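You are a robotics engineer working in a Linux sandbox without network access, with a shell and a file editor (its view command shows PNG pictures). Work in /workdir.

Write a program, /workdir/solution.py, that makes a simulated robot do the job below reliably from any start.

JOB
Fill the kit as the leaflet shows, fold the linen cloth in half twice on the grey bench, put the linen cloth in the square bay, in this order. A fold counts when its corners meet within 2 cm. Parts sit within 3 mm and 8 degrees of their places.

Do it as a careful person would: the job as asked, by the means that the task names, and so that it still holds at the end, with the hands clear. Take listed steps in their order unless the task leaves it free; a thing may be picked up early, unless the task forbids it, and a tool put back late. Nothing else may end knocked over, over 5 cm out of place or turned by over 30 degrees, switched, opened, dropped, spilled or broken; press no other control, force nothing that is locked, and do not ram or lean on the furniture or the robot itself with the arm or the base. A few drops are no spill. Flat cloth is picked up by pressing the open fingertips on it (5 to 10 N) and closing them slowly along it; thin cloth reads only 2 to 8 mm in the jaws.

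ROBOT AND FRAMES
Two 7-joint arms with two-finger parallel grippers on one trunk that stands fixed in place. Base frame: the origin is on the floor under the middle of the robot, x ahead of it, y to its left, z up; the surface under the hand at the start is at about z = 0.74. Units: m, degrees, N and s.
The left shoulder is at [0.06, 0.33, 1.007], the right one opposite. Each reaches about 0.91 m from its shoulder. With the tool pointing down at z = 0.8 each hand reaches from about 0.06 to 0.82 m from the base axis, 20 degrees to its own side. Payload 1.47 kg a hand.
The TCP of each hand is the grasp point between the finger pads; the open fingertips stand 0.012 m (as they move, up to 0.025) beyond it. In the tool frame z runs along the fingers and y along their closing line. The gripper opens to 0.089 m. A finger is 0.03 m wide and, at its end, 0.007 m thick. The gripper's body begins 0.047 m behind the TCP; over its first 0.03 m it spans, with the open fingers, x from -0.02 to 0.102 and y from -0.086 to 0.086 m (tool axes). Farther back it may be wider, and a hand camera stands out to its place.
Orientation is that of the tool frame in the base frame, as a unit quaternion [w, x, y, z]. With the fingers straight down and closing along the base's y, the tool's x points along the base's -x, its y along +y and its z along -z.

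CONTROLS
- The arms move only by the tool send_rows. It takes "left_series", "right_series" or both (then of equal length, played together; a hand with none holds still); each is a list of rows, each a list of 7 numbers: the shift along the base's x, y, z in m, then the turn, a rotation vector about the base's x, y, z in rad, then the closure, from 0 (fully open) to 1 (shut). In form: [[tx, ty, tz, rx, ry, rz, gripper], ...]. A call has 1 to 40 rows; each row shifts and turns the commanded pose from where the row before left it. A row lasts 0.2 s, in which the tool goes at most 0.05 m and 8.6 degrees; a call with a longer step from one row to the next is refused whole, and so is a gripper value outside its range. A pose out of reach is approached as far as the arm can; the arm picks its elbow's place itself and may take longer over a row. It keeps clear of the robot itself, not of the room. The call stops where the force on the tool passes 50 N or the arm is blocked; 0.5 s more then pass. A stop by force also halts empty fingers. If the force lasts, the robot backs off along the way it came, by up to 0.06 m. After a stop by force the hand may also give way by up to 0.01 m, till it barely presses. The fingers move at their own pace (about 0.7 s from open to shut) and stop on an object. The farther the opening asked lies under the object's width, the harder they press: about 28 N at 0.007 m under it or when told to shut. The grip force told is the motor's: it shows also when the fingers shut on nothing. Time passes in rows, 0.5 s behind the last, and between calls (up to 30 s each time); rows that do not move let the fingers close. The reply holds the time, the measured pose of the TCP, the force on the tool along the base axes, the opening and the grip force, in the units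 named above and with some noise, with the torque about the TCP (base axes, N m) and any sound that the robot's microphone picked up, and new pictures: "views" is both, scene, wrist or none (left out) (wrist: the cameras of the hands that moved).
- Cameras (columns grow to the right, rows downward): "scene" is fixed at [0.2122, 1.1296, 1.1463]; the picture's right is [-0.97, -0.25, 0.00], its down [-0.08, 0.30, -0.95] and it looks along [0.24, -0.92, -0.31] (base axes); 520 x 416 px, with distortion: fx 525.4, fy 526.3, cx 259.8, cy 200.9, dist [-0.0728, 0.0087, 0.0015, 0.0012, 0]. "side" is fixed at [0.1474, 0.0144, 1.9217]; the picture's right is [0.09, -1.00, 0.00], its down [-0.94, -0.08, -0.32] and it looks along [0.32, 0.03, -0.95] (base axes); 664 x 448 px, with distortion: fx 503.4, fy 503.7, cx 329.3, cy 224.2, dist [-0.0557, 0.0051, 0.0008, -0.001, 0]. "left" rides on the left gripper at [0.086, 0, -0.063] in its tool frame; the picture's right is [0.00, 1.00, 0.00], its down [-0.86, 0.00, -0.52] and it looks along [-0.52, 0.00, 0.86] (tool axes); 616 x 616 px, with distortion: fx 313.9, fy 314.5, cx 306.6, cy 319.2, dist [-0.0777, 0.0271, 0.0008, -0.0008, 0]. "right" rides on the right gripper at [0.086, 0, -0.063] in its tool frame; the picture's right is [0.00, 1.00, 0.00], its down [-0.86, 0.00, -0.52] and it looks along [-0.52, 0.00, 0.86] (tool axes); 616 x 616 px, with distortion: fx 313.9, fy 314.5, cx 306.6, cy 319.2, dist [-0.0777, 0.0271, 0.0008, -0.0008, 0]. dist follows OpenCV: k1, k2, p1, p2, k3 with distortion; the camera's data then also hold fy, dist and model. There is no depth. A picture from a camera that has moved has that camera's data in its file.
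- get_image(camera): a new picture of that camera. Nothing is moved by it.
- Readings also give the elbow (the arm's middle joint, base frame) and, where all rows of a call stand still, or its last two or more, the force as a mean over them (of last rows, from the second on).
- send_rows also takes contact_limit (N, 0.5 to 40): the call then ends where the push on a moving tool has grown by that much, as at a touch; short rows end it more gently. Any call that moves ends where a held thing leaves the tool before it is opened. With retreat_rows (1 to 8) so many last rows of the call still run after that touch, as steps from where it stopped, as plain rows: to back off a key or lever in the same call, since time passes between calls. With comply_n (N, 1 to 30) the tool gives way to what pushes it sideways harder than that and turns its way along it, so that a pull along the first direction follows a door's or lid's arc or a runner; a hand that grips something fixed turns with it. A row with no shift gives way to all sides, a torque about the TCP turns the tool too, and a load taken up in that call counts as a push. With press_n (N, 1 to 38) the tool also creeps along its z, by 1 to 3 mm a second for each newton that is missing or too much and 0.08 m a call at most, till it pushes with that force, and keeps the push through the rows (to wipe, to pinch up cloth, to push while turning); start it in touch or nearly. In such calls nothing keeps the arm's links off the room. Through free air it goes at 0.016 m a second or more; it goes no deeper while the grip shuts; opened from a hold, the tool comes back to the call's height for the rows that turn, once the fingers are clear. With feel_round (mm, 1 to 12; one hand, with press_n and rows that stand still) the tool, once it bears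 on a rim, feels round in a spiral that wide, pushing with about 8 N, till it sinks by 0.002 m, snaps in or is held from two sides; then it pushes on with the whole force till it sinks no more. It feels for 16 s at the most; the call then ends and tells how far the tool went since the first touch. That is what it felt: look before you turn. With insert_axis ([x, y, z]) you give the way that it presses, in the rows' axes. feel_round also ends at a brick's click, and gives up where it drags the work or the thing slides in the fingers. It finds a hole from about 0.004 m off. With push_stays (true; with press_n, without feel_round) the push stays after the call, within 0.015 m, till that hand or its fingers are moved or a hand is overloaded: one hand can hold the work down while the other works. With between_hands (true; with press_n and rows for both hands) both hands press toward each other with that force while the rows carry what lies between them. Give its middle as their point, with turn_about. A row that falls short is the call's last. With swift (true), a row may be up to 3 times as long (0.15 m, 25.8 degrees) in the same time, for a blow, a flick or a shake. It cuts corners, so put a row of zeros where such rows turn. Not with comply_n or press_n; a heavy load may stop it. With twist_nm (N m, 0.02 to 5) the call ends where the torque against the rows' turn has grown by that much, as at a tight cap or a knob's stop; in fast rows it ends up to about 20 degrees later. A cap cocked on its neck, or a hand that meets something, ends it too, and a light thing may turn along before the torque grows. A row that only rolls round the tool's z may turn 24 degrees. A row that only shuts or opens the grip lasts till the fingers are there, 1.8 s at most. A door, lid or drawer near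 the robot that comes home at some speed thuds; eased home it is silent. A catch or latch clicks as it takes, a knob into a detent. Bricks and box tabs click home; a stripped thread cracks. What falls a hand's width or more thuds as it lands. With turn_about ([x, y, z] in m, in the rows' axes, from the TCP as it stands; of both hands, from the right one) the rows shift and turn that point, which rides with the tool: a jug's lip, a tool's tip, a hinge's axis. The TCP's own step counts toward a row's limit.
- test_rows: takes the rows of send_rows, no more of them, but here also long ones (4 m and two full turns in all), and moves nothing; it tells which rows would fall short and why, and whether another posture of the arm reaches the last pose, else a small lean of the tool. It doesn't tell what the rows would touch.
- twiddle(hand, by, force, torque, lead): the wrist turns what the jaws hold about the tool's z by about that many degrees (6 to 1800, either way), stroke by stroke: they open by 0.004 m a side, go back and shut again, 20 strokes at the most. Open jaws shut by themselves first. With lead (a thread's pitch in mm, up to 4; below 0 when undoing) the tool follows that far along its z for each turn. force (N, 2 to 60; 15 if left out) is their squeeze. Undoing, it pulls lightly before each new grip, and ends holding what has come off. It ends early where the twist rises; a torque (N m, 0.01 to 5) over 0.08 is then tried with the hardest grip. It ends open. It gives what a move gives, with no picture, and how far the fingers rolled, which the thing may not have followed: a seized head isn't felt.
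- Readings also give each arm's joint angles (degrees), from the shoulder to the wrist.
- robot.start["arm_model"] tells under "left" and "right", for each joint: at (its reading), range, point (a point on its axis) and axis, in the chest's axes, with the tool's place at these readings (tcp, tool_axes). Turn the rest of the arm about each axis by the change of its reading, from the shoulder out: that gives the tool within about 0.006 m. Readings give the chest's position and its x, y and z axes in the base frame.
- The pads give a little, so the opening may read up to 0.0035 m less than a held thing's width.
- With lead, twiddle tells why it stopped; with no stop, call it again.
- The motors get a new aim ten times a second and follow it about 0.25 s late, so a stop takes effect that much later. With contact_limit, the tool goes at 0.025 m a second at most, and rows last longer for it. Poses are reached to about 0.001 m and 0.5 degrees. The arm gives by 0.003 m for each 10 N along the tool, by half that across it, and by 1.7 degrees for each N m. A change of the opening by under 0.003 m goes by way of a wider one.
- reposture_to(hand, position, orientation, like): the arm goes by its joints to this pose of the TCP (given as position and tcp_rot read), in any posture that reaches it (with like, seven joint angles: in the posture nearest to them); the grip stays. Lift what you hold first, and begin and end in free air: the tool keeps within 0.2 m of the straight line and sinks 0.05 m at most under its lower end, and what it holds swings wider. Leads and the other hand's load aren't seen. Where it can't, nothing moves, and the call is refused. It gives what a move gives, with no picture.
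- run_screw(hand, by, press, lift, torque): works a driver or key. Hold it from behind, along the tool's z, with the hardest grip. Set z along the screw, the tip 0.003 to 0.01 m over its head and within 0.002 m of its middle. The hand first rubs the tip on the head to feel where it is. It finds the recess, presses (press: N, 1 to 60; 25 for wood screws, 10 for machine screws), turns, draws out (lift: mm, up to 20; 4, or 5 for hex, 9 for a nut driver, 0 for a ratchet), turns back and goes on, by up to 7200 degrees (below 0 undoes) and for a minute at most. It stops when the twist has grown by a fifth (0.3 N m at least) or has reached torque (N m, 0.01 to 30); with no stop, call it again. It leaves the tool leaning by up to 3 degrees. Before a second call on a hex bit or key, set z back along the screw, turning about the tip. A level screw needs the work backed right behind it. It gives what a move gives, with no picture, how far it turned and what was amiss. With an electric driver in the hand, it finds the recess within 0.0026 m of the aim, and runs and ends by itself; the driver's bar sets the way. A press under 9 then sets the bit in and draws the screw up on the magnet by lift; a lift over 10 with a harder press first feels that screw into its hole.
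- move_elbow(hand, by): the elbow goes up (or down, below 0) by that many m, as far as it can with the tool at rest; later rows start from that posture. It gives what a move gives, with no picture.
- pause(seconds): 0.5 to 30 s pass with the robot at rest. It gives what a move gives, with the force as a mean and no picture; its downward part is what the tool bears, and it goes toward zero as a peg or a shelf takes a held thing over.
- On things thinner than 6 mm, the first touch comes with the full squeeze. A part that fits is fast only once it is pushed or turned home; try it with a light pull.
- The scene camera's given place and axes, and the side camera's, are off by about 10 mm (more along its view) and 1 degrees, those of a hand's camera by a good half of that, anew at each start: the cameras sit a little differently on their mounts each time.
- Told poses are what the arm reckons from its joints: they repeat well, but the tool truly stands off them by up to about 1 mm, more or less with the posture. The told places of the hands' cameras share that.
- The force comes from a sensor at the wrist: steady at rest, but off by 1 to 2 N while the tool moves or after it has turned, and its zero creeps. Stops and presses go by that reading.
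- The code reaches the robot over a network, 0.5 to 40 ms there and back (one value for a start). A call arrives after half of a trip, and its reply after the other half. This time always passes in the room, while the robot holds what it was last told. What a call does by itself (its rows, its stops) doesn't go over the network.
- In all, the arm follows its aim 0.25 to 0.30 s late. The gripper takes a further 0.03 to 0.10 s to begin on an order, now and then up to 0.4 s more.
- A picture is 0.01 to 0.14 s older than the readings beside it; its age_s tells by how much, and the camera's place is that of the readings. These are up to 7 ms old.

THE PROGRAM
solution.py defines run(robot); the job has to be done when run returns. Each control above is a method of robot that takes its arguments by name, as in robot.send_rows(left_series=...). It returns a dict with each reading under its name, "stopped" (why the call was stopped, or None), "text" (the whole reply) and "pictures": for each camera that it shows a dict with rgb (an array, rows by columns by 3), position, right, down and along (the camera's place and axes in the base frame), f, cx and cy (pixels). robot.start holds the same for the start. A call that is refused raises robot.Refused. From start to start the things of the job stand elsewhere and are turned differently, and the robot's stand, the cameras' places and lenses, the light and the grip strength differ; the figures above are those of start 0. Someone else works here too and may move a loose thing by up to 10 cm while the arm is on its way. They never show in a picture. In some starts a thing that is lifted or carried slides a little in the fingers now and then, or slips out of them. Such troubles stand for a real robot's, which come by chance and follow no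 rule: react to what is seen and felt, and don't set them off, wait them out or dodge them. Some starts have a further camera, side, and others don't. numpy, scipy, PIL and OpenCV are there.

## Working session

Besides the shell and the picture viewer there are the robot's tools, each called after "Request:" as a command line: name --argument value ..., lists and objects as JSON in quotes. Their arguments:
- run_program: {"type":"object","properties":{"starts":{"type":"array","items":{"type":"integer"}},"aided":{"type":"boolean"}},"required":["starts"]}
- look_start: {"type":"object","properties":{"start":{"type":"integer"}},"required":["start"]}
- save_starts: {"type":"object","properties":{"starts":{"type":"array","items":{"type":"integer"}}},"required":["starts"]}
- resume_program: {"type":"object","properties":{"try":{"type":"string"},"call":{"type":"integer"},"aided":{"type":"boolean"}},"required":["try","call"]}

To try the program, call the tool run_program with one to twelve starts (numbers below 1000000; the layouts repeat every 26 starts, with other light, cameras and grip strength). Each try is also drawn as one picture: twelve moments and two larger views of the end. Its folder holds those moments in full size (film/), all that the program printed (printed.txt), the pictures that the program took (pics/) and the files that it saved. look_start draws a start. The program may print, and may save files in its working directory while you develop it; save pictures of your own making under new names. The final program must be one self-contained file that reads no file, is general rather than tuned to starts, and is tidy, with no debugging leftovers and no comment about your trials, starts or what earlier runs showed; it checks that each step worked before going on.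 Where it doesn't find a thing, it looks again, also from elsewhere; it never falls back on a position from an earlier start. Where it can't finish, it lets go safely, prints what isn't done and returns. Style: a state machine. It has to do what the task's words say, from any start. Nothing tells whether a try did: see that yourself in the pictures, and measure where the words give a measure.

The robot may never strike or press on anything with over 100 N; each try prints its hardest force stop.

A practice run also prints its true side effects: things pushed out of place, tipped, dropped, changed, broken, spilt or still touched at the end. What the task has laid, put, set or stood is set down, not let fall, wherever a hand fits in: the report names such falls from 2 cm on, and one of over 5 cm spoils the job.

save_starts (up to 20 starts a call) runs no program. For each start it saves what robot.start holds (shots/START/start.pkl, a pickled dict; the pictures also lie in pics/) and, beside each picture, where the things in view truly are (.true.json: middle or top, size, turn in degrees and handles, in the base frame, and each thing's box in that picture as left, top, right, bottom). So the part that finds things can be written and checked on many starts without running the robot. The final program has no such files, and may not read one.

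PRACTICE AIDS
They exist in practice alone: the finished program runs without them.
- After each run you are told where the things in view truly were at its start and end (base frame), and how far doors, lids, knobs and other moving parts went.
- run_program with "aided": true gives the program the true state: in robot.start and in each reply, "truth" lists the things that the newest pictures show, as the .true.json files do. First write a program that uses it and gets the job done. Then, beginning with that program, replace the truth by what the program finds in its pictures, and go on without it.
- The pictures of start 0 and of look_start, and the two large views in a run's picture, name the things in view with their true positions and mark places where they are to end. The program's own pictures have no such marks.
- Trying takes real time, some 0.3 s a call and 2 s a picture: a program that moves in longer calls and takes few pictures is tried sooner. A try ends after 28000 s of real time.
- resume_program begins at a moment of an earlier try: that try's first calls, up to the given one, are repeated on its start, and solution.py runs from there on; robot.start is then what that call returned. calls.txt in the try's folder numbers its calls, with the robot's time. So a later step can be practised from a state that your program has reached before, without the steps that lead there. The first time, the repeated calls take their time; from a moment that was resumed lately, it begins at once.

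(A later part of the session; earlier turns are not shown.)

```bash
cd /workdir && cat src/a_base.py src/b_motion.py src/c_camera.py
```

```text
"""Fill the class kit, fold the linen cloth twice and lay it in the square bay.

The job runs as a state machine (class Job, at the end).  Everything is found
with the two hand cameras, which are first calibrated on the kit's pockets.
Lengths are in metres and angles in degrees unless a name says otherwise.
"""
import itertools
from collections import Counter
from contextlib import suppress
from dataclasses import dataclass, replace
from enum import Enum, auto
from functools import cached_property, lru_cache

import cv2
import numpy as np
from scipy import ndimage
from scipy.optimize import least_squares
from scipy.spatial.transform import Rotation


class Trouble(Exception):
    """A step did not work; the state machine decides what follows."""


# --------------------------------------------------------------------------
# Geometry
# --------------------------------------------------------------------------

UP = np.array([0.0, 0.0, 1.0])
TOOL_DOWN = np.diag([-1.0, 1.0, -1.0])


def vec(*parts):
    return np.hstack(parts).astype(float)


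def norm(v):
    return np.linalg.norm(v, axis=-1)


def unit(v):
    v = np.asarray(v, float)
    return v / np.maximum(norm(v), 1e-12)[..., None]


def wrap(angle):
    return (angle + 180.0) % 360.0 - 180.0


def bearing(v):
    return np.degrees(np.arctan2(v[..., 1], v[..., 0]))


def heading(angle):
    return np.array([np.cos(np.radians(angle)), np.sin(np.radians(angle)), 0.0])


def angle_between(a, b):
    return np.degrees(np.arccos(np.clip(unit(a) @ unit(b), -1.0, 1.0)))


def turn(axis, angle):
    return from_rotvec(unit(axis) * np.radians(angle))


def from_rotvec(v):
    return cv2.Rodrigues(np.asarray(v, float))[0]


def to_rotvec(matrix):
    return Rotation.from_matrix(matrix).as_rotvec()


def swing(a, b):
    """Rotation vector of the least turn that takes direction a to direction b."""
    return unit(np.cross(a, b)) * np.radians(angle_between(a, b))


def tool_frame(yaw, lean=0.0):
    """Fingers down with the camera toward -heading(yaw); lean tips them under the camera."""
    return turn(UP, yaw) @ turn([0, 1, 0], lean) @ TOOL_DOWN


def yaw_and_swing(frame):
    tip = swing(-UP, frame[:, 2])
    return bearing(-(from_rotvec(-tip) @ frame)[:, 0]), tip


# --------------------------------------------------------------------------
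# Arms
# --------------------------------------------------------------------------

FULL_OPENING = 0.0887
TIP_BEYOND_TCP = 0.025
WRIST_BEHIND_TCP = 0.247
WRIST_OFFSET = 0.076
WRIST_RANGE = (0.165, 0.640)
UPPER_ARM, FOREARM = 0.298, 0.351
ROW_SHIFT = 0.04
ROW_TURN = 8.0
ROWS_PER_CALL = 40


def closure_for(opening):
    return float(np.clip(1.0 - opening / FULL_OPENING, 0.0, 1.0))


def tip_beyond(opening):
    """The fingers swing: the wider they stand, the less they reach beyond the TCP."""
    return TIP_BEYOND_TCP - 9.3 * (opening / 2 - 0.007) ** 2


def gripper_boxes(opening):
    """The gripper as boxes in the tool frame, each as its low and its high corner."""
    half, tip = opening / 2, tip_beyond(opening)
    finger = [((-0.0155, half, tip - 0.010), (0.0155, half + 0.0075, tip)),
              ((-0.0160, half, tip - 0.050), (0.0160, half + 0.0135, tip - 0.010)),
              ((-0.0160, half, tip - 0.058), (0.0160, half + 0.0300, tip - 0.044)),
              ((-0.0160, half, tip - 0.100), (0.0160, half + 0.0500, tip - 0.056))]
    mirrored = [((low[0], -high[1], low[2]), (high[0], -low[1], high[2])) for low, high in finger]
    body = [((-0.024, -0.052, -0.080), (0.024, 0.052, -0.046)),
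            ((-0.057, -0.052, -0.250), (0.060, 0.052, -0.078)),
            ((0.060, -0.026, -0.120), (0.106, 0.026, -0.060))]
    return np.array(finger + mirrored + body)


def gripper_points(position, frame, opening):
    boxes = gripper_boxes(opening)
    shares = np.array(list(itertools.product((0, 0.25, 0.5, 0.75, 1), (0, 0.5, 1), (0, 0.5, 1))))
    return position + (boxes[:, :1] + shares * (boxes[:, 1:] - boxes[:, :1])).reshape(-1, 3) @ frame.T


class Chain:
    """An arm's joints, from the model that the robot tells at the start."""

    def __init__(self, model, chest):
        self.rest = vec(model["at"])
        self.points = np.array(model["point"]) + vec(chest)
        self.axes = unit(model["axis"])
        self.limits = np.array(model["range"]).T
        self.tcp, self.frame = vec(model["tcp"]) + vec(chest), np.array(model["tool_axes"]).T

    def pose(self, angles):
        """Place and frame of the tool, and point and axis of each joint."""
        frame, shift, points, axes = np.eye(3), np.zeros(3), [], []
        for point, axis, angle in zip(self.points, self.axes, angles - self.rest):
            points.append(frame @ point + shift)
            axes.append(frame @ axis)
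            frame = frame @ turn(axis, angle)
            shift = points[-1] - frame @ point
        return frame @ self.tcp + shift, frame @ self.frame, np.array(points), np.array(axes)

    def solve(self, position, frame, angles, free=np.ones(7)):
        """Joint angles for a pose, found from the given ones; None if there are none."""
        for _ in range(60):
            at, turned, points, axes = self.pose(angles)
            error = vec(position - at, 0.3 * to_rotvec(frame @ turned.T))
            if norm(error) < 1e-3:
                return angles
            jacobian = np.vstack([np.cross(axes, at - points).T, 0.3 * axes.T]) * free
            step = jacobian.T @ np.linalg.solve(jacobian @ jacobian.T + 1e-4 * np.eye(6), error)
            angles = np.clip(angles + np.degrees(step) * min(1.0, 0.3 / (abs(step).max() + 1e-9)), *self.limits)
        return None

    def elbow(self, angles):
        return self.pose(angles)[2][2]


@dataclass
class Way:
    """A waypoint; what is left out stays as it is."""
    position: np.ndarray = None
    frame: np.ndarray = None
    closure: float = None
    step: float = ROW_SHIFT
    rows: int = 1


class Hand:
    """One arm with its gripper and camera; keeps track of the commanded pose."""

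    def __init__(self, rig, side):
        self.rig, self.side = rig, side
        model = rig.state["arm_model"][side]
        self.chain = Chain(model, rig.state["chest position"])
        self.shoulder = self.chain.points[0]
        self.mirror = np.sign(self.chain.axes[0, 2])
        self.closure = closure_for(self.opening)
        self.mount_error, self.colour_cast = np.zeros(6), np.zeros(2)
        self.resync()

    def reading(self, name):
        return np.array(self.rig.state[f"{self.side}_{name}"], float)

    @property
    def opening(self):
        return float(self.reading("opening"))

    @property
    def force(self):
        return self.reading("contact_force")

    def measured(self):
        w, x, y, z = self.reading("tcp_rot")
        return self.reading("position"), Rotation.from_quat([x, y, z, w]).as_matrix()

    def resync(self):
        self.position, self.frame = self.measured()

    def azimuth(self, position, frame):
        return bearing(position - WRIST_BEHIND_TCP * frame[:, 2] - self.shoulder)

    def roll(self, position, frame):
        """How far a pose turns the last joint from the middle of its range."""
        return wrap(yaw_and_swing(frame)[0] - self.azimuth(position, frame) - 180.0)

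    def reach_margin(self, position, frame):
        """Distance by which a pose lies inside the arm's range."""
        along = frame[:, 2]
        arm = position - WRIST_BEHIND_TCP * along - self.shoulder
        ahead = arm @ along
        span = np.hypot(ahead, norm(arm - ahead * along) - WRIST_OFFSET)
        return min(span - WRIST_RANGE[0], WRIST_RANGE[1] - span)

    def skeleton(self, position, frame):
        """Points along the middle of the links from the elbow to the gripper, with the elbow high."""
        along = frame[:, 2]
        knuckle = position - WRIST_BEHIND_TCP * along
        wrist = knuckle + WRIST_OFFSET * unit(np.cross(along, np.cross(along, knuckle - self.shoulder)))
        span, outward = norm(wrist - self.shoulder), unit(wrist - self.shoulder)
        ahead = min((UPPER_ARM ** 2 - FOREARM ** 2 + span ** 2) / (2 * span), UPPER_ARM)
        elbow = self.shoulder + ahead * outward + np.sqrt(UPPER_ARM ** 2 - ahead ** 2) * unit(UP - outward[2] * outward)
        return np.vstack([np.linspace(elbow, wrist, 9), np.linspace(knuckle, position - 0.11 * along, 4)])

    def can_take(self, position, frame, margin=0.0):
        return self.reach_margin(position, frame) > margin and abs(self.roll(position, frame)) < 160.0

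    def within_reach(self, way, margin=0.02):
        """The waypoint, drawn in or out as far as the arm's range asks."""
        outward = heading(bearing(way.position - self.shoulder))
        for shift in sorted(np.arange(-0.3, 0.2, 0.01), key=abs):
            if self.reach_margin(way.position + shift * outward, way.frame) > margin:
                return replace(way, position=way.position + shift * outward)
        raise Trouble("a pose was out of reach")

    def legs(self, ways):
        """Start and end of each leg, with yaws unwound so that the last joint stays in range."""
        yaw, tip = yaw_and_swing(self.frame)
        middle = self.azimuth(self.position, self.frame) - 180.0
        guess = middle - self.mirror * self.reading("joint angles")[6]
        here = vec(self.position, guess + wrap(yaw - guess), tip, self.closure)
        frame, legs = self.frame, []
        for way in ways:
            there = here.copy()
            if way.position is not None:
                there[:3] = way.position
            if way.frame is not None:
                frame = way.frame
                yaw, there[4:7] = yaw_and_swing(frame)
                middle += wrap(self.azimuth(there[:3], frame) - 180.0 - middle)
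                there[3] = middle + wrap(yaw - middle)
            if way.closure is not None:
                there[7] = way.closure
            turned = abs(there[3] - here[3]) + np.degrees(norm(there[4:7] - here[4:7]))
            count = max(way.rows, norm(there[:3] - here[:3]) / way.step, turned / ROW_TURN)
            legs.append((here, there, int(np.ceil(count - 1e-6))))
            here = there
        return legs

    def rows(self, legs):
        """Rows for send_rows, each with the commanded pose it leads to."""
        position, frame, rows = self.position, self.frame, []
        for here, there, count in legs:
            for share in np.arange(1, count + 1) / count:
                at = here + (there - here) * share
                new_frame = from_rotvec(at[4:7]) @ tool_frame(at[3])
                row = vec(at[:3] - position, to_rotvec(new_frame @ frame.T), np.clip(at[7], 0.0, 1.0))
                position, frame = at[:3], new_frame
                rows.append((row.tolist(), position, frame))
        return rows

    def move(self, *ways, **options):
        return self.rig.play({self: self.rows(self.legs(ways))}, **options)

    def easy_posture(self, position, frame):
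        """Joint angles for a pose, with the elbow high and not outside the shoulder."""
        def awkwardness(angles):
            elbow = self.chain.elbow(angles) - self.shoulder
            return 4.0 * max(0.0, -self.mirror * elbow[1]) + abs(angles[2]) / 1000.0

        azimuth, roll = self.azimuth(position, frame), self.roll(position, frame)
        postures = []
        for twist in (0.0, -20.0, 20.0, -40.0, 40.0):
            guess = vec(self.mirror * azimuth - twist, 0, twist, 90, 0, 80, -self.mirror * roll)
            postures.append(self.chain.solve(position, frame, guess, free=vec(1, 1, 0, 1, 1, 1, 1)))
        return min((angles for angles in postures if angles is not None), key=awkwardness, default=None)

    def travel(self, way):
        """A long move through free air that ends in an easy posture."""
        angles = self.easy_posture(way.position, way.frame)
        if angles is None:
            raise Trouble("a pose was out of reach")
        x, y, z, w = Rotation.from_matrix(way.frame).as_quat()
        try:
            reply = self.rig.note(self.rig.robot.reposture_to(
                hand=self.side, position=way.position.tolist(), orientation=[w, x, y, z], like=angles.tolist()))
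        except self.rig.robot.Refused as refusal:
            raise Trouble(f"move refused: {refusal}") from None
        self.resync()
        if reply["stopped"]:
            raise Trouble(reply["stopped"])

    def feasible(self, *ways):
        rows = [row for row, _, _ in self.rows(self.legs(ways))][:ROWS_PER_CALL]
        reply = self.rig.robot.test_rows(**{f"{self.side}_series": rows})
        return "would fall short" not in reply["text"]

    def look(self):
        self.rig.wait(0.5)
        reply = self.rig.note(self.rig.robot.get_image(camera=self.side))
        return View(reply["pictures"][self.side], self)


class Rig:
    """The robot with its latest readings."""

    def __init__(self, robot):
        self.robot = robot
        self.state = dict(robot.start)
        self.left, self.right = Hand(self, "left"), Hand(self, "right")

    def note(self, reply):
        self.state.update(reply)
        return reply

    def wait(self, seconds):
        self.note(self.robot.pause(seconds=seconds))

    def together(self, ways, **options):
        """Move the hands so that each passes its waypoints at the same moments as the other."""
        legs = {hand: hand.legs(own) for hand, own in ways.items()}
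        counts = np.max([[leg[2] for leg in own] for own in legs.values()], 0)
        return self.play({hand: hand.rows([(*leg[:2], count) for leg, count in zip(own, counts)])
                          for hand, own in legs.items()}, **options)

    def play(self, plans, **options):
        """Send the rows.  True where a touch that was asked for ended the move."""
        for first in range(0, len(next(iter(plans.values()))), ROWS_PER_CALL):
            part = {hand: rows[first:first + ROWS_PER_CALL] for hand, rows in plans.items()}
            series = {f"{hand.side}_series": [row[0] for row in rows] for hand, rows in part.items()}
            try:
                reply = self.note(self.robot.send_rows(views="none", **series, **options))
            except self.robot.Refused as refusal:
                raise Trouble(f"move refused: {refusal}") from None
            short = "out of reach" in reply["text"]
            for hand, rows in part.items():
                row, hand.position, hand.frame = rows[-1]
                hand.closure = row[6]
                if reply["stopped"] or short or "press_n" in options:
                    hand.resync()
            if reply["stopped"] and ("as much as was asked" in reply["stopped"] or "feel_round" in options):
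                return True
            if reply["stopped"] or short:
                raise Trouble(reply["stopped"] or "a pose was out of reach")
        return False


# --------------------------------------------------------------------------
# Cameras
# --------------------------------------------------------------------------

CAMERA_PLACE = np.array([0.086, 0.0, -0.063])
CAMERA_SLANT = 31.0


def viewpoint(target, distance, yaw, slant=0.0, raised=0.0):
    """Waypoint from which the hand camera sees target slant degrees off the vertical, and raised over its axis."""
    frame = tool_frame(yaw, CAMERA_SLANT - slant - raised)
    sight = turn(UP, yaw) @ turn([0, 1, 0], -slant) @ -UP
    return Way(target - distance * sight - frame @ CAMERA_PLACE, frame)


class View:
    """A picture from a hand camera, placed with that hand's calibration."""

    def __init__(self, picture, hand):
        self.rgb = np.ascontiguousarray(picture["rgb"][:, :, :3])
        self.hand = hand
        self.tool_position, self.tool_frame = hand.measured()
        self.opening = hand.opening
        self.told_place = vec(picture["position"])
        axes = np.array([picture["right"], picture["down"], picture["along"]], float).T
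        self.told_axes = Rotation.from_matrix(axes).as_matrix()
        self.focal = vec(picture["f"], picture.get("fy", picture["f"]))
        self.centre = vec(picture["cx"], picture["cy"])
        self.distortion = vec(picture.get("dist", np.zeros(5)))
        self.calibrate(hand.mount_error)

    def calibrate(self, error):
        self.place = self.told_place + self.told_axes @ error[:3]
        self.axes = self.told_axes @ from_rotvec(error[3:6])

    def project(self, points):
        local = (np.asarray(points) - self.place) @ self.axes
        depth = np.maximum(local[..., 2], 1e-3)
        x, y = np.clip(local[..., 0] / depth, -3, 3), np.clip(local[..., 1] / depth, -3, 3)
        k1, k2, p1, p2, k3 = self.distortion
        square = np.minimum(x * x + y * y, 2.5)
        radial = 1 + square * (k1 + square * (k2 + square * k3))
        bent = np.stack([x * radial + 2 * p1 * x * y + p2 * (square + 2 * x * x),
                         y * radial + p1 * (square + 2 * y * y) + 2 * p2 * x * y], -1)
        return bent * self.focal + self.centre

    def rays(self, pixels):
        pixels = np.asarray(pixels, float)
        matrix = np.array([[self.focal[0], 0, self.centre[0]], [0, self.focal[1], self.centre[1]], [0, 0, 1]])
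        flat = cv2.undistortPoints(pixels.reshape(-1, 1, 2), matrix, self.distortion).reshape(-1, 2)
        local = np.column_stack([flat, np.ones(len(flat))])
        return unit(local @ self.axes.T).reshape(*pixels.shape[:-1], 3)

    def on_level(self, pixels, z):
        rays = self.rays(pixels)
        return self.place + rays * ((z - self.place[2]) / np.minimum(rays[..., 2], -1e-3))[..., None]

    @cached_property
    def clear(self):
        """1 where the picture shows the room, 0 on its border and on the hand's own gripper."""
        mask = np.zeros(self.rgb.shape[:2], np.float32)
        mask[4:-4, 4:-4] = 1.0
        for box in gripper_boxes(self.opening)[:-2]:
            corners = np.array(list(itertools.product(*(box + [[-0.001], [0.001]]).T)))
            corners[:, 2] = np.maximum(corners[:, 2], -0.07)
            pixels = self.project(self.tool_position + corners @ self.tool_frame.T)
            cv2.fillConvexPoly(mask, cv2.convexHull(pixels.astype(np.int32)), 0.0)
        return mask

    @cached_property
    def smooth(self):
        return blur(self.rgb.astype(np.float32), 0.7)

    @cached_property
    def tones(self):
        """The picture in tones(), less the colour cast and its general brightness."""
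        picture = tones(self.smooth)
        level = np.percentile(picture[::4, ::4, 0][self.clear[::4, ::4] > 0], 65)
        return picture - np.float32([level, *self.hand.colour_cast])

    def sample(self, image, points):
        return sample(image, self.project(points))


def tones(rgb):
    """Brightness and two colour axes, in which a colour cast is a mere offset."""
    red, green, blue = np.moveaxis(np.log(np.asarray(rgb, np.float32) + 12.0), -1, 0)
    return np.stack([(red + green + blue) / 3.0, 2.0 * (red - green), 2.0 * (blue - green)], -1)


def ramp(values, zero_at, one_at):
    return np.clip((values - zero_at) / (one_at - zero_at), 0.0, 1.0)


def blur(image, sigma):
    return cv2.GaussianBlur(image, (0, 0), sigma)


def sample(image, pixels):
    """Bilinear values at (column, row) places; zero outside the image."""
    flat = np.asarray(pixels, np.float32).reshape(-1, 2)
    padded = np.zeros((-(-len(flat) // 1024), 1024, 2), np.float32)
    padded.reshape(-1, 2)[:len(flat)] = flat
    values = cv2.remap(image, padded, None, cv2.INTER_LINEAR)
    return values.reshape(-1, *image.shape[2:])[:len(flat)].reshape(np.shape(pixels)[:-1] + image.shape[2:])
```

```bash
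cd /workdir && cat src/h_cloth.py src/z_job.py
```

```text
# --------------------------------------------------------------------------
# Seeing the cloth
# --------------------------------------------------------------------------

CLOTH_SIDE = 0.27
CELL = 0.001
MAP_ORIGIN = np.array([BENCH_FRONT + 0.002, BENCH_END + 0.01])
MAP_GRID = level_grid(np.arange(MAP_ORIGIN[0], 0.42, CELL), np.arange(MAP_ORIGIN[1], BAY_Y[1] + 0.006, CELL), 0.0)
TAN_HUE = (0.19, -0.335)
BLUE_HUE = (-0.34, 0.30)


@dataclass
class Corner:
    """A corner of the cloth's outline, with the directions of its two edges."""
    tip: np.ndarray
    edges: np.ndarray  # the bluer one first
    blue: np.ndarray  # for each edge, how much of it is lined by a stripe
    score: float

    @property
    def inward(self):
        return unit(self.edges.sum(0))

    @property
    def striped(self):
        return self.blue[0] > 0.6 and self.blue[1] < 0.5


@dataclass
class Box:
    """The smallest rectangle around the cloth's outline."""
    middle: np.ndarray
    back: np.ndarray  # toward the edge that trailed when the cloth was laid
    depth: float
    width: float

    @property
    def across(self):
        return np.cross(self.back, UP)

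    def at(self, back, across):
        """The point at these shares of the way from the middle to the sides."""
        return self.middle + back * self.depth / 2 * self.back + across * self.width / 2 * self.across


def disc(radius):
    return cv2.getStructuringElement(cv2.MORPH_ELLIPSE, (2 * radius + 1,) * 2)


def bench_hue(hues):
    """The least tan of the frequent hues."""
    if len(hues) < 100:
        raise Trouble("the bench does not show")
    tries = hues[::len(hues) // 50]
    counts = np.sum(norm(hues - tries[:, None]) < 0.08, 1)
    frequent = tries[counts > 0.3 * counts.max()]
    best = frequent[np.argmin(frequent @ TAN_HUE)]
    return np.median(hues[norm(hues - best) < 0.15], 0)


class ClothMap:
    """The bay and the bench right of it from above: where it shows, where there is cloth, and where its stripes."""

    def __init__(self, kit, shown, cloth, blue):
        self.kit, self.shown, self.cloth, self.blue = kit, shown, cloth, blue
        mask = cv2.morphologyEx(np.uint8(cloth > 0.5), cv2.MORPH_OPEN, disc(1))
        contours = cv2.findContours(mask, cv2.RETR_EXTERNAL, cv2.CHAIN_APPROX_NONE)[0]
        contour = max(contours, key=cv2.contourArea, default=np.zeros((1, 1, 2), np.int32))
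        self.mask = cv2.drawContours(np.zeros_like(mask), [contour], 0, 1, -1)
        self.area = self.mask.sum() * CELL ** 2
        if self.area < 0.004:
            raise Trouble("the cloth does not show")
        self.outline = self.to_base(contour[:, 0])
        self.middle = self.to_base(np.argwhere(self.mask).mean(0)[::-1])

    @classmethod
    def of_bench(cls, view, kit):
        ground = kit.to_base(MAP_GRID)
        ground[..., 2] = kit.surface(ground) + 0.001
        shown = (view.sample(view.clear, ground) > 0.99) & (kit.surface(ground, 0.003) <= BOARD_Z)
        hue = view.sample(view.tones, ground)[..., 1:]
        hue = hue - bench_hue(hue[shown & (ground[..., 2] < BOARD_Z)][::20])
        redder_than_tan = hue @ unit((-TAN_HUE[1], TAN_HUE[0]))
        tan = ramp(hue @ unit(TAN_HUE) / norm(TAN_HUE), 0.25, 0.75)
        tan *= ramp(redder_than_tan, np.where(kit.surface(ground, 0.012) > BENCH_Z, 0.16, 0.5), 0.08)
        blue = ramp(hue @ unit(BLUE_HUE) / norm(BLUE_HUE), 0.2, 0.6)
        return cls(kit, shown, cv2.morphologyEx(np.maximum(tan, blue), cv2.MORPH_CLOSE, disc(2)) * shown, blue * shown)

    @classmethod
    def of_bay(cls, view, kit):
        """The cloth is less red than wood that is as dark."""
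        ground, (x, y, _) = kit.to_base(MAP_GRID + (FLOOR_Z + 0.004) * UP), np.moveaxis(MAP_GRID, -1, 0)
        shown = (view.sample(view.clear, ground) > 0.99) & (abs(x) < KIT_X[1]) & (y > KIT_Y[0])
        if not shown.any():
            raise Trouble("the bay does not show")
        warmth = view.sample(view.tones, ground) @ np.float32([0.3, 1.0, 0.0])
        cloth = ramp(np.percentile(warmth[shown], 80) - blur(warmth, 1.0), 0.05, 0.11)
        return cls(kit, shown, cv2.morphologyEx(cloth * shown, cv2.MORPH_OPEN, disc(4)), np.zeros_like(cloth))

    @classmethod
    def agreed(cls, maps):
        """What several maps have in common."""
        looks = np.sum([each.shown for each in maps], 0)
        cloth = np.min([np.where(each.shown, each.cloth, looks > 0) for each in maps], 0)
        return cls(maps[0].kit, looks > 0, cloth, np.sum([each.blue for each in maps], 0) / np.maximum(looks, 1))

    def to_base(self, pixels):
        places = MAP_ORIGIN + CELL * np.asarray(pixels, float)[..., ::-1]
        return self.kit.to_base(np.concatenate([places, np.full_like(places[..., :1], BENCH_Z)], -1))

    def at(self, image, points):
        return sample(np.float32(image), ((self.kit.from_base(points)[..., :2] - MAP_ORIGIN) / CELL)[..., ::-1])

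    def box(self, toward):
        (x, y), size, angle = cv2.minAreaRect(np.float32(self.outline[:, :2]))
        quarters = round(wrap(bearing(toward) - angle) / 90.0)
        return Box(vec(x, y, BENCH_Z), heading(angle + 90.0 * quarters), size[quarters % 2], size[1 - quarters % 2])

    def gap(self, point):
        return norm((self.outline - point)[:, :2]).min()

    def lies_flat(self, box, depth, width, slack):
        """Whether the cloth fills its box, and that is of this size, or larger by slack at the most."""
        spare = vec(box.depth - depth, box.width - width)
        return self.area > 0.9 * box.depth * box.width and spare.min() > -0.015 and np.all(spare < slack)

    def quadrangle(self, box):
        """Where the lines through the four sides meet, in order round the cloth."""
        lines = []
        for quarter in range(4):
            outward, along = (turn(UP, 90.0 * quarter) @ side for side in (box.back, box.across))
            depth, width = (box.width, box.depth) if quarter % 2 else (box.depth, box.width)
            u, v = ((self.outline - box.middle) @ np.array([along, outward]).T).T
            side = (abs(u) < 0.36 * width) & (v > depth / 2 - 0.04)
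            offset, slope = least_squares(lambda line: 1000.0 * (line[0] + line[1] * u[side] - v[side]),
                                          (depth / 2, 0.0), loss="soft_l1").x
            lines.append(vec((outward - slope * along)[:2], offset))
        pairs = np.stack([lines, np.roll(lines, 1, 0)], 1)
        return box.middle + np.linalg.solve(pairs[..., :2], pairs[..., 2:])[..., 0] @ np.eye(3)[:2]

    def has_moved(self, later, around):
        """Whether a later map shows the outline elsewhere near a place."""
        near = self.outline[(norm(self.outline - around) < 0.1) & (later.at(later.shown, self.outline) > 0.99)]
        return len(near) > 50 and np.percentile([later.gap(point) for point in near[::5]], 35) > 0.007

    @cached_property
    def corners(self):
        """The corners of the outline that are about right-angled, the most clear-cut first."""
        path = ndimage.gaussian_filter1d(self.outline, 1.0, 0, mode="wrap")
        lengths = np.cumsum(norm(path - np.roll(path, 1, 0)))
        reach, found = np.arange(0.004, 0.0221, 0.001), []
        for here in np.arange(0.0, lengths[-1], 0.0015):
            arms = np.stack([np.interp(here + np.outer((-1, 1), reach), lengths, axis, period=lengths[-1])
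                             for axis in path.T], -1)
            middles, edges = arms.mean(1), unit(np.einsum("ijk,j->ik", arms, reach - reach.mean()))
            angle = angle_between(*edges)
            if not 45.0 < angle < 120.0:
                continue
            along = np.linalg.solve(np.column_stack([edges[0, :2], -edges[1, :2]]), (middles[1] - middles[0])[:2])
            tip = middles[0] + along[0] * edges[0]
            inward = unit(edges.sum(0))
            if self.at(self.mask, tip + 0.012 * inward) < 0.5 or self.at(self.shown, tip + 0.01 * circle(8)).min() < 0.5:
                continue
            crooked = np.sqrt(np.mean(norm(np.cross(arms - middles[:, None], edges[:, None])) ** 2))
            flaws = vec((angle - 85.0) / 30.0, crooked / 0.001, norm(self.outline - tip).min() / 0.004)
            sideways = unit(inward - (edges @ inward)[:, None] * edges)
            blue = self.at(self.blue, tip + edges[:, None] * (reach + 0.004)[:, None] + 0.0035 * sideways[:, None]).mean(1)
            order = np.argsort(-blue)
            found.append(Corner(tip, edges[order], blue[order], float(np.exp(-0.5 * flaws @ flaws))))
        corners = []
        for corner in sorted(found, key=lambda corner: -corner.score):
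            if all(norm(corner.tip - other.tip) > 0.015 for other in corners):
                corners.append(corner)
        return corners


class Cloth:
    """The cloth as several views show it."""

    def __init__(self, views, kit):
        self.views, self.maps = views, [ClothMap.of_bench(view, kit) for view in views]
        self.map = ClothMap.agreed(self.maps)

    @cached_property
    def corners(self):
        """Corners that the views agree on, each at its height over the bench, the most clear-cut first."""
        heights, found = np.arange(0.0, 0.04, 0.001), []
        sightings = [(corner, view, corner.tip + np.outer(heights / (view.place[2] - BENCH_Z), view.place - corner.tip))
                     for view, each in zip(self.views, self.maps) for corner in each.corners]
        for corner, _, ray in sightings:
            support = np.array([other.score * np.exp(-0.5 * (norm(other_ray - ray) / 0.004) ** 2)
                                * (other.inward @ corner.inward > 0.7) for other, _, other_ray in sightings])
            level = np.argmax(support.sum(0) - heights)
            weights = support[:, level] / support[:, level].sum()
            tip, blue = (weights @ np.array(values) for values in zip(*((s[2][level], s[0].blue) for s in sightings)))
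            score = support[:, level].sum() / len(self.views) * np.exp(-heights[level] / 0.04)
            found.append((score + 0.1 * corner.score, Corner(tip, corner.edges, blue, score)))
        corners = []
        for _, corner in sorted(found, key=lambda entry: -entry[0]):
            if all(norm((corner.tip - other.tip)[:2]) > 0.02 for other in corners):
                corners.append(corner)
        return corners


# --------------------------------------------------------------------------
# The job
# --------------------------------------------------------------------------

# For each hand: places (x, y, yaw) from which to look for the kit, and views (y on the kit, yaw) to calibrate by.
OVERLOOKS = {"left": ((0.42, 0.2, -200.0), (0.40, 0.05, -230.0), (0.45, 0.3, -160.0)),
             "right": ((0.45, 0.05, -150.0), (0.42, 0.15, -130.0), (0.45, -0.05, -170.0))}
CALIBRATION_LOOKS = {"left": ((0.15, -110.0), (0.02, -190.0), (0.16, -200.0), (0.09, -290.0)),
                     "right": ((0.09, -50.0), (0.09, -130.0), (0.09, -210.0))}


class State(Enum):
    SIGHT_RIGHT = auto()
    SIGHT_LEFT = auto()
    NEXT_PART = auto()
    SEARCH_PARTS = auto()
    INSPECT_PART = auto()
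    PICK_PART = auto()
    PUT_PART = auto()
    RECOVER_PART = auto()
    CHECK_KIT = auto()
    FIND_CLOTH = auto()
    OPEN_CLOTH = auto()
    DRAPE_CLOTH = auto()
    SQUARE_CLOTH = auto()
    FOLD_ONCE = auto()
    FOLD_TWICE = auto()
    STOW_CLOTH = auto()
    CHECK_BAY = auto()
    RECOVER_CLOTH = auto()
    GIVE_UP = auto()
    END = auto()


# For each state: how often it may be entered (for each part), and what follows trouble in it.
RULES = {
    State.SIGHT_RIGHT: (6, State.SIGHT_RIGHT),
    State.SIGHT_LEFT: (6, State.SIGHT_LEFT),
    State.NEXT_PART: (99, State.RECOVER_PART),
    State.SEARCH_PARTS: (14, State.RECOVER_PART),
    State.INSPECT_PART: (12, State.RECOVER_PART),
    State.PICK_PART: (10, State.RECOVER_PART),
    State.PUT_PART: (10, State.RECOVER_PART),
    State.RECOVER_PART: (20, State.RECOVER_PART),
    State.CHECK_KIT: (8, State.RECOVER_PART),
    State.FIND_CLOTH: (60, State.FIND_CLOTH),
    State.OPEN_CLOTH: (30, State.RECOVER_CLOTH),
    State.DRAPE_CLOTH: (15, State.RECOVER_CLOTH),
    State.SQUARE_CLOTH: (10, State.RECOVER_CLOTH),
    State.FOLD_ONCE: (10, State.RECOVER_CLOTH),
    State.FOLD_TWICE: (8, State.RECOVER_CLOTH),
    State.STOW_CLOTH: (6, State.RECOVER_CLOTH),
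    State.CHECK_BAY: (10, State.RECOVER_CLOTH),
    State.RECOVER_CLOTH: (25, State.RECOVER_CLOTH),
    State.GIVE_UP: (1, State.END),
}


class Job:
    """The state machine: each state is the method of its name and returns the next state."""

    def __init__(self, robot):
        self.rig = Rig(robot)
        self.filler = self.folder = self.part = None
        self.squared = self.folded = self.stowed = False
        self.nudges = 0
        self.visits, self.state = Counter(), State.SIGHT_RIGHT

    def run(self):
        while self.state is not State.END:
            self.visits[self.state, self.part] += 1
            if self.visit > RULES[self.state][0]:
                self.state = State.GIVE_UP
            try:
                self.state = getattr(self, self.state.name.lower())()
            except Trouble as trouble:
                print(f"{self.state.name}: {trouble}")
                self.state = RULES[self.state][1]

    @property
    def visit(self):
        return self.visits[self.state, self.part]

    def sight(self, hand):
        """Find the kit with a hand's camera, and calibrate that on the empty pockets."""
        x, y, yaw = OVERLOOKS[hand.side][(self.visit - 1) % 3]
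        hand.travel(Way(vec(x, y, LOOK_Z), tool_frame(yaw, 12.0)))
        views = [hand.look()]
        score, kit, _ = match_pockets(views[0], LEAFLET, (x, y), 0.3)
        if score < 0.55:
            raise Trouble("the kit does not show")
        for y, yaw in CALIBRATION_LOOKS[hand.side]:
            hand.move(hand.within_reach(viewpoint(kit.at(0.0, y, RIM_Z), 0.25, yaw, 25.0)))
            views.append(hand.look())
        kit, hand.mount_error = calibrate(views, kit.at(0.0, 0.09, 0.0))
        hand.colour_cast = colour_cast(views, kit)
        return kit

    def sight_right(self):
        self.rig.left.travel(parked(self.rig.left, None))
        kit = self.sight(self.rig.right)
        self.rig.right.travel(parked(self.rig.right, kit))
        return State.SIGHT_LEFT

    def sight_left(self):
        self.filler = Filler(self.rig.left, Scene(self.rig, self.sight(self.rig.left)))
        return State.NEXT_PART

    def next_part(self):
        placements = self.filler.scene.placements
        self.part = next((part for part in LEAFLET if part not in self.filler.seated), None)
        if self.part is None:
            return State.CHECK_KIT
        placement = placements.get(self.part)
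        if placement is None or (len(placements) < len(LEAFLET) and self.visits[State.SEARCH_PARTS, self.part] < 3):
            return State.SEARCH_PARTS
        plain = placement.tilt < 1.0 and placement.score > SURE_SCORE and not self.visits[State.PICK_PART, self.part]
        return State.PICK_PART if plain else State.INSPECT_PART

    def search_parts(self):
        self.filler.survey()
        return State.NEXT_PART

    def inspect_part(self):
        self.filler.inspect(self.part)
        return State.NEXT_PART if self.part in self.filler.seated else State.PICK_PART

    def pick_part(self):
        self.filler.pick(self.part)
        return State.PUT_PART

    def put_part(self):
        self.filler.put()
        return State.NEXT_PART

    def recover_part(self):
        filler = self.filler
        filler.rise()
        if filler.grip and not filler.holds():
            filler.grip, filler.lost_at = None, filler.hand.position
        if not filler.grip:
            return State.NEXT_PART
        if self.visits[State.PUT_PART, self.part] % 2 == 0:
            filler.target = filler.parking(self.part)
        return State.PUT_PART

    def check_kit(self):
        if not self.filler.check_kit():
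            return State.NEXT_PART
        self.filler.go(parked(self.rig.left, self.filler.kit))
        self.folder = Folder(self.rig, self.filler.scene)
        return State.END if self.stowed else State.FIND_CLOTH

    def find_cloth(self):
        self.folder.look()
        if self.folded and self.folder.is_folded_twice():
            return State.STOW_CLOTH
        if self.folded:
            self.folded = False
            return State.DRAPE_CLOTH
        if self.folder.is_folded_once():
            return State.FOLD_TWICE
        if self.folder.is_open():
            return State.FOLD_ONCE if self.squared else State.SQUARE_CLOTH
        self.squared = False
        return State.OPEN_CLOTH

    def open_cloth(self):
        pinches = self.folder.neighbour_corners()
        if pinches is None:
            return State.DRAPE_CLOTH
        plan = self.folder.plan_opening(pinches)
        if plan.course is not None:
            self.folder.lay(plan)
        elif self.nudges < 3:
            self.nudges += 1
            self.folder.draw_near(pinches[0])
        else:
            return State.DRAPE_CLOTH
        return State.FIND_CLOTH

    def drape_cloth(self):
        self.nudges = 0
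        self.folder.drape_by_corner()
        return State.FIND_CLOTH

    def square_cloth(self):
        self.squared = True
        self.folder.square()
        return State.FIND_CLOTH

    def fold_once(self):
        self.folder.fold_once()
        return State.FIND_CLOTH

    def fold_twice(self):
        self.folder.fold_twice()
        self.folded = True
        return State.FIND_CLOTH

    def stow_cloth(self):
        self.folder.stow()
        return State.CHECK_BAY

    def check_bay(self):
        packet = self.folder.look_into_bay()
        self.stowed = self.folder.is_stowed(packet)
        if not self.stowed:
            self.folded = False
            self.folder.drape(packet.middle, 0.0)
            return State.FIND_CLOTH
        self.rig.right.travel(parked(self.rig.right, self.folder.kit))
        return State.CHECK_KIT

    def recover_cloth(self):
        self.folder.let_go()
        return State.FIND_CLOTH

    def give_up(self):
        print("Not done")
        return State.END


def run(robot):
    Job(robot).run()
```

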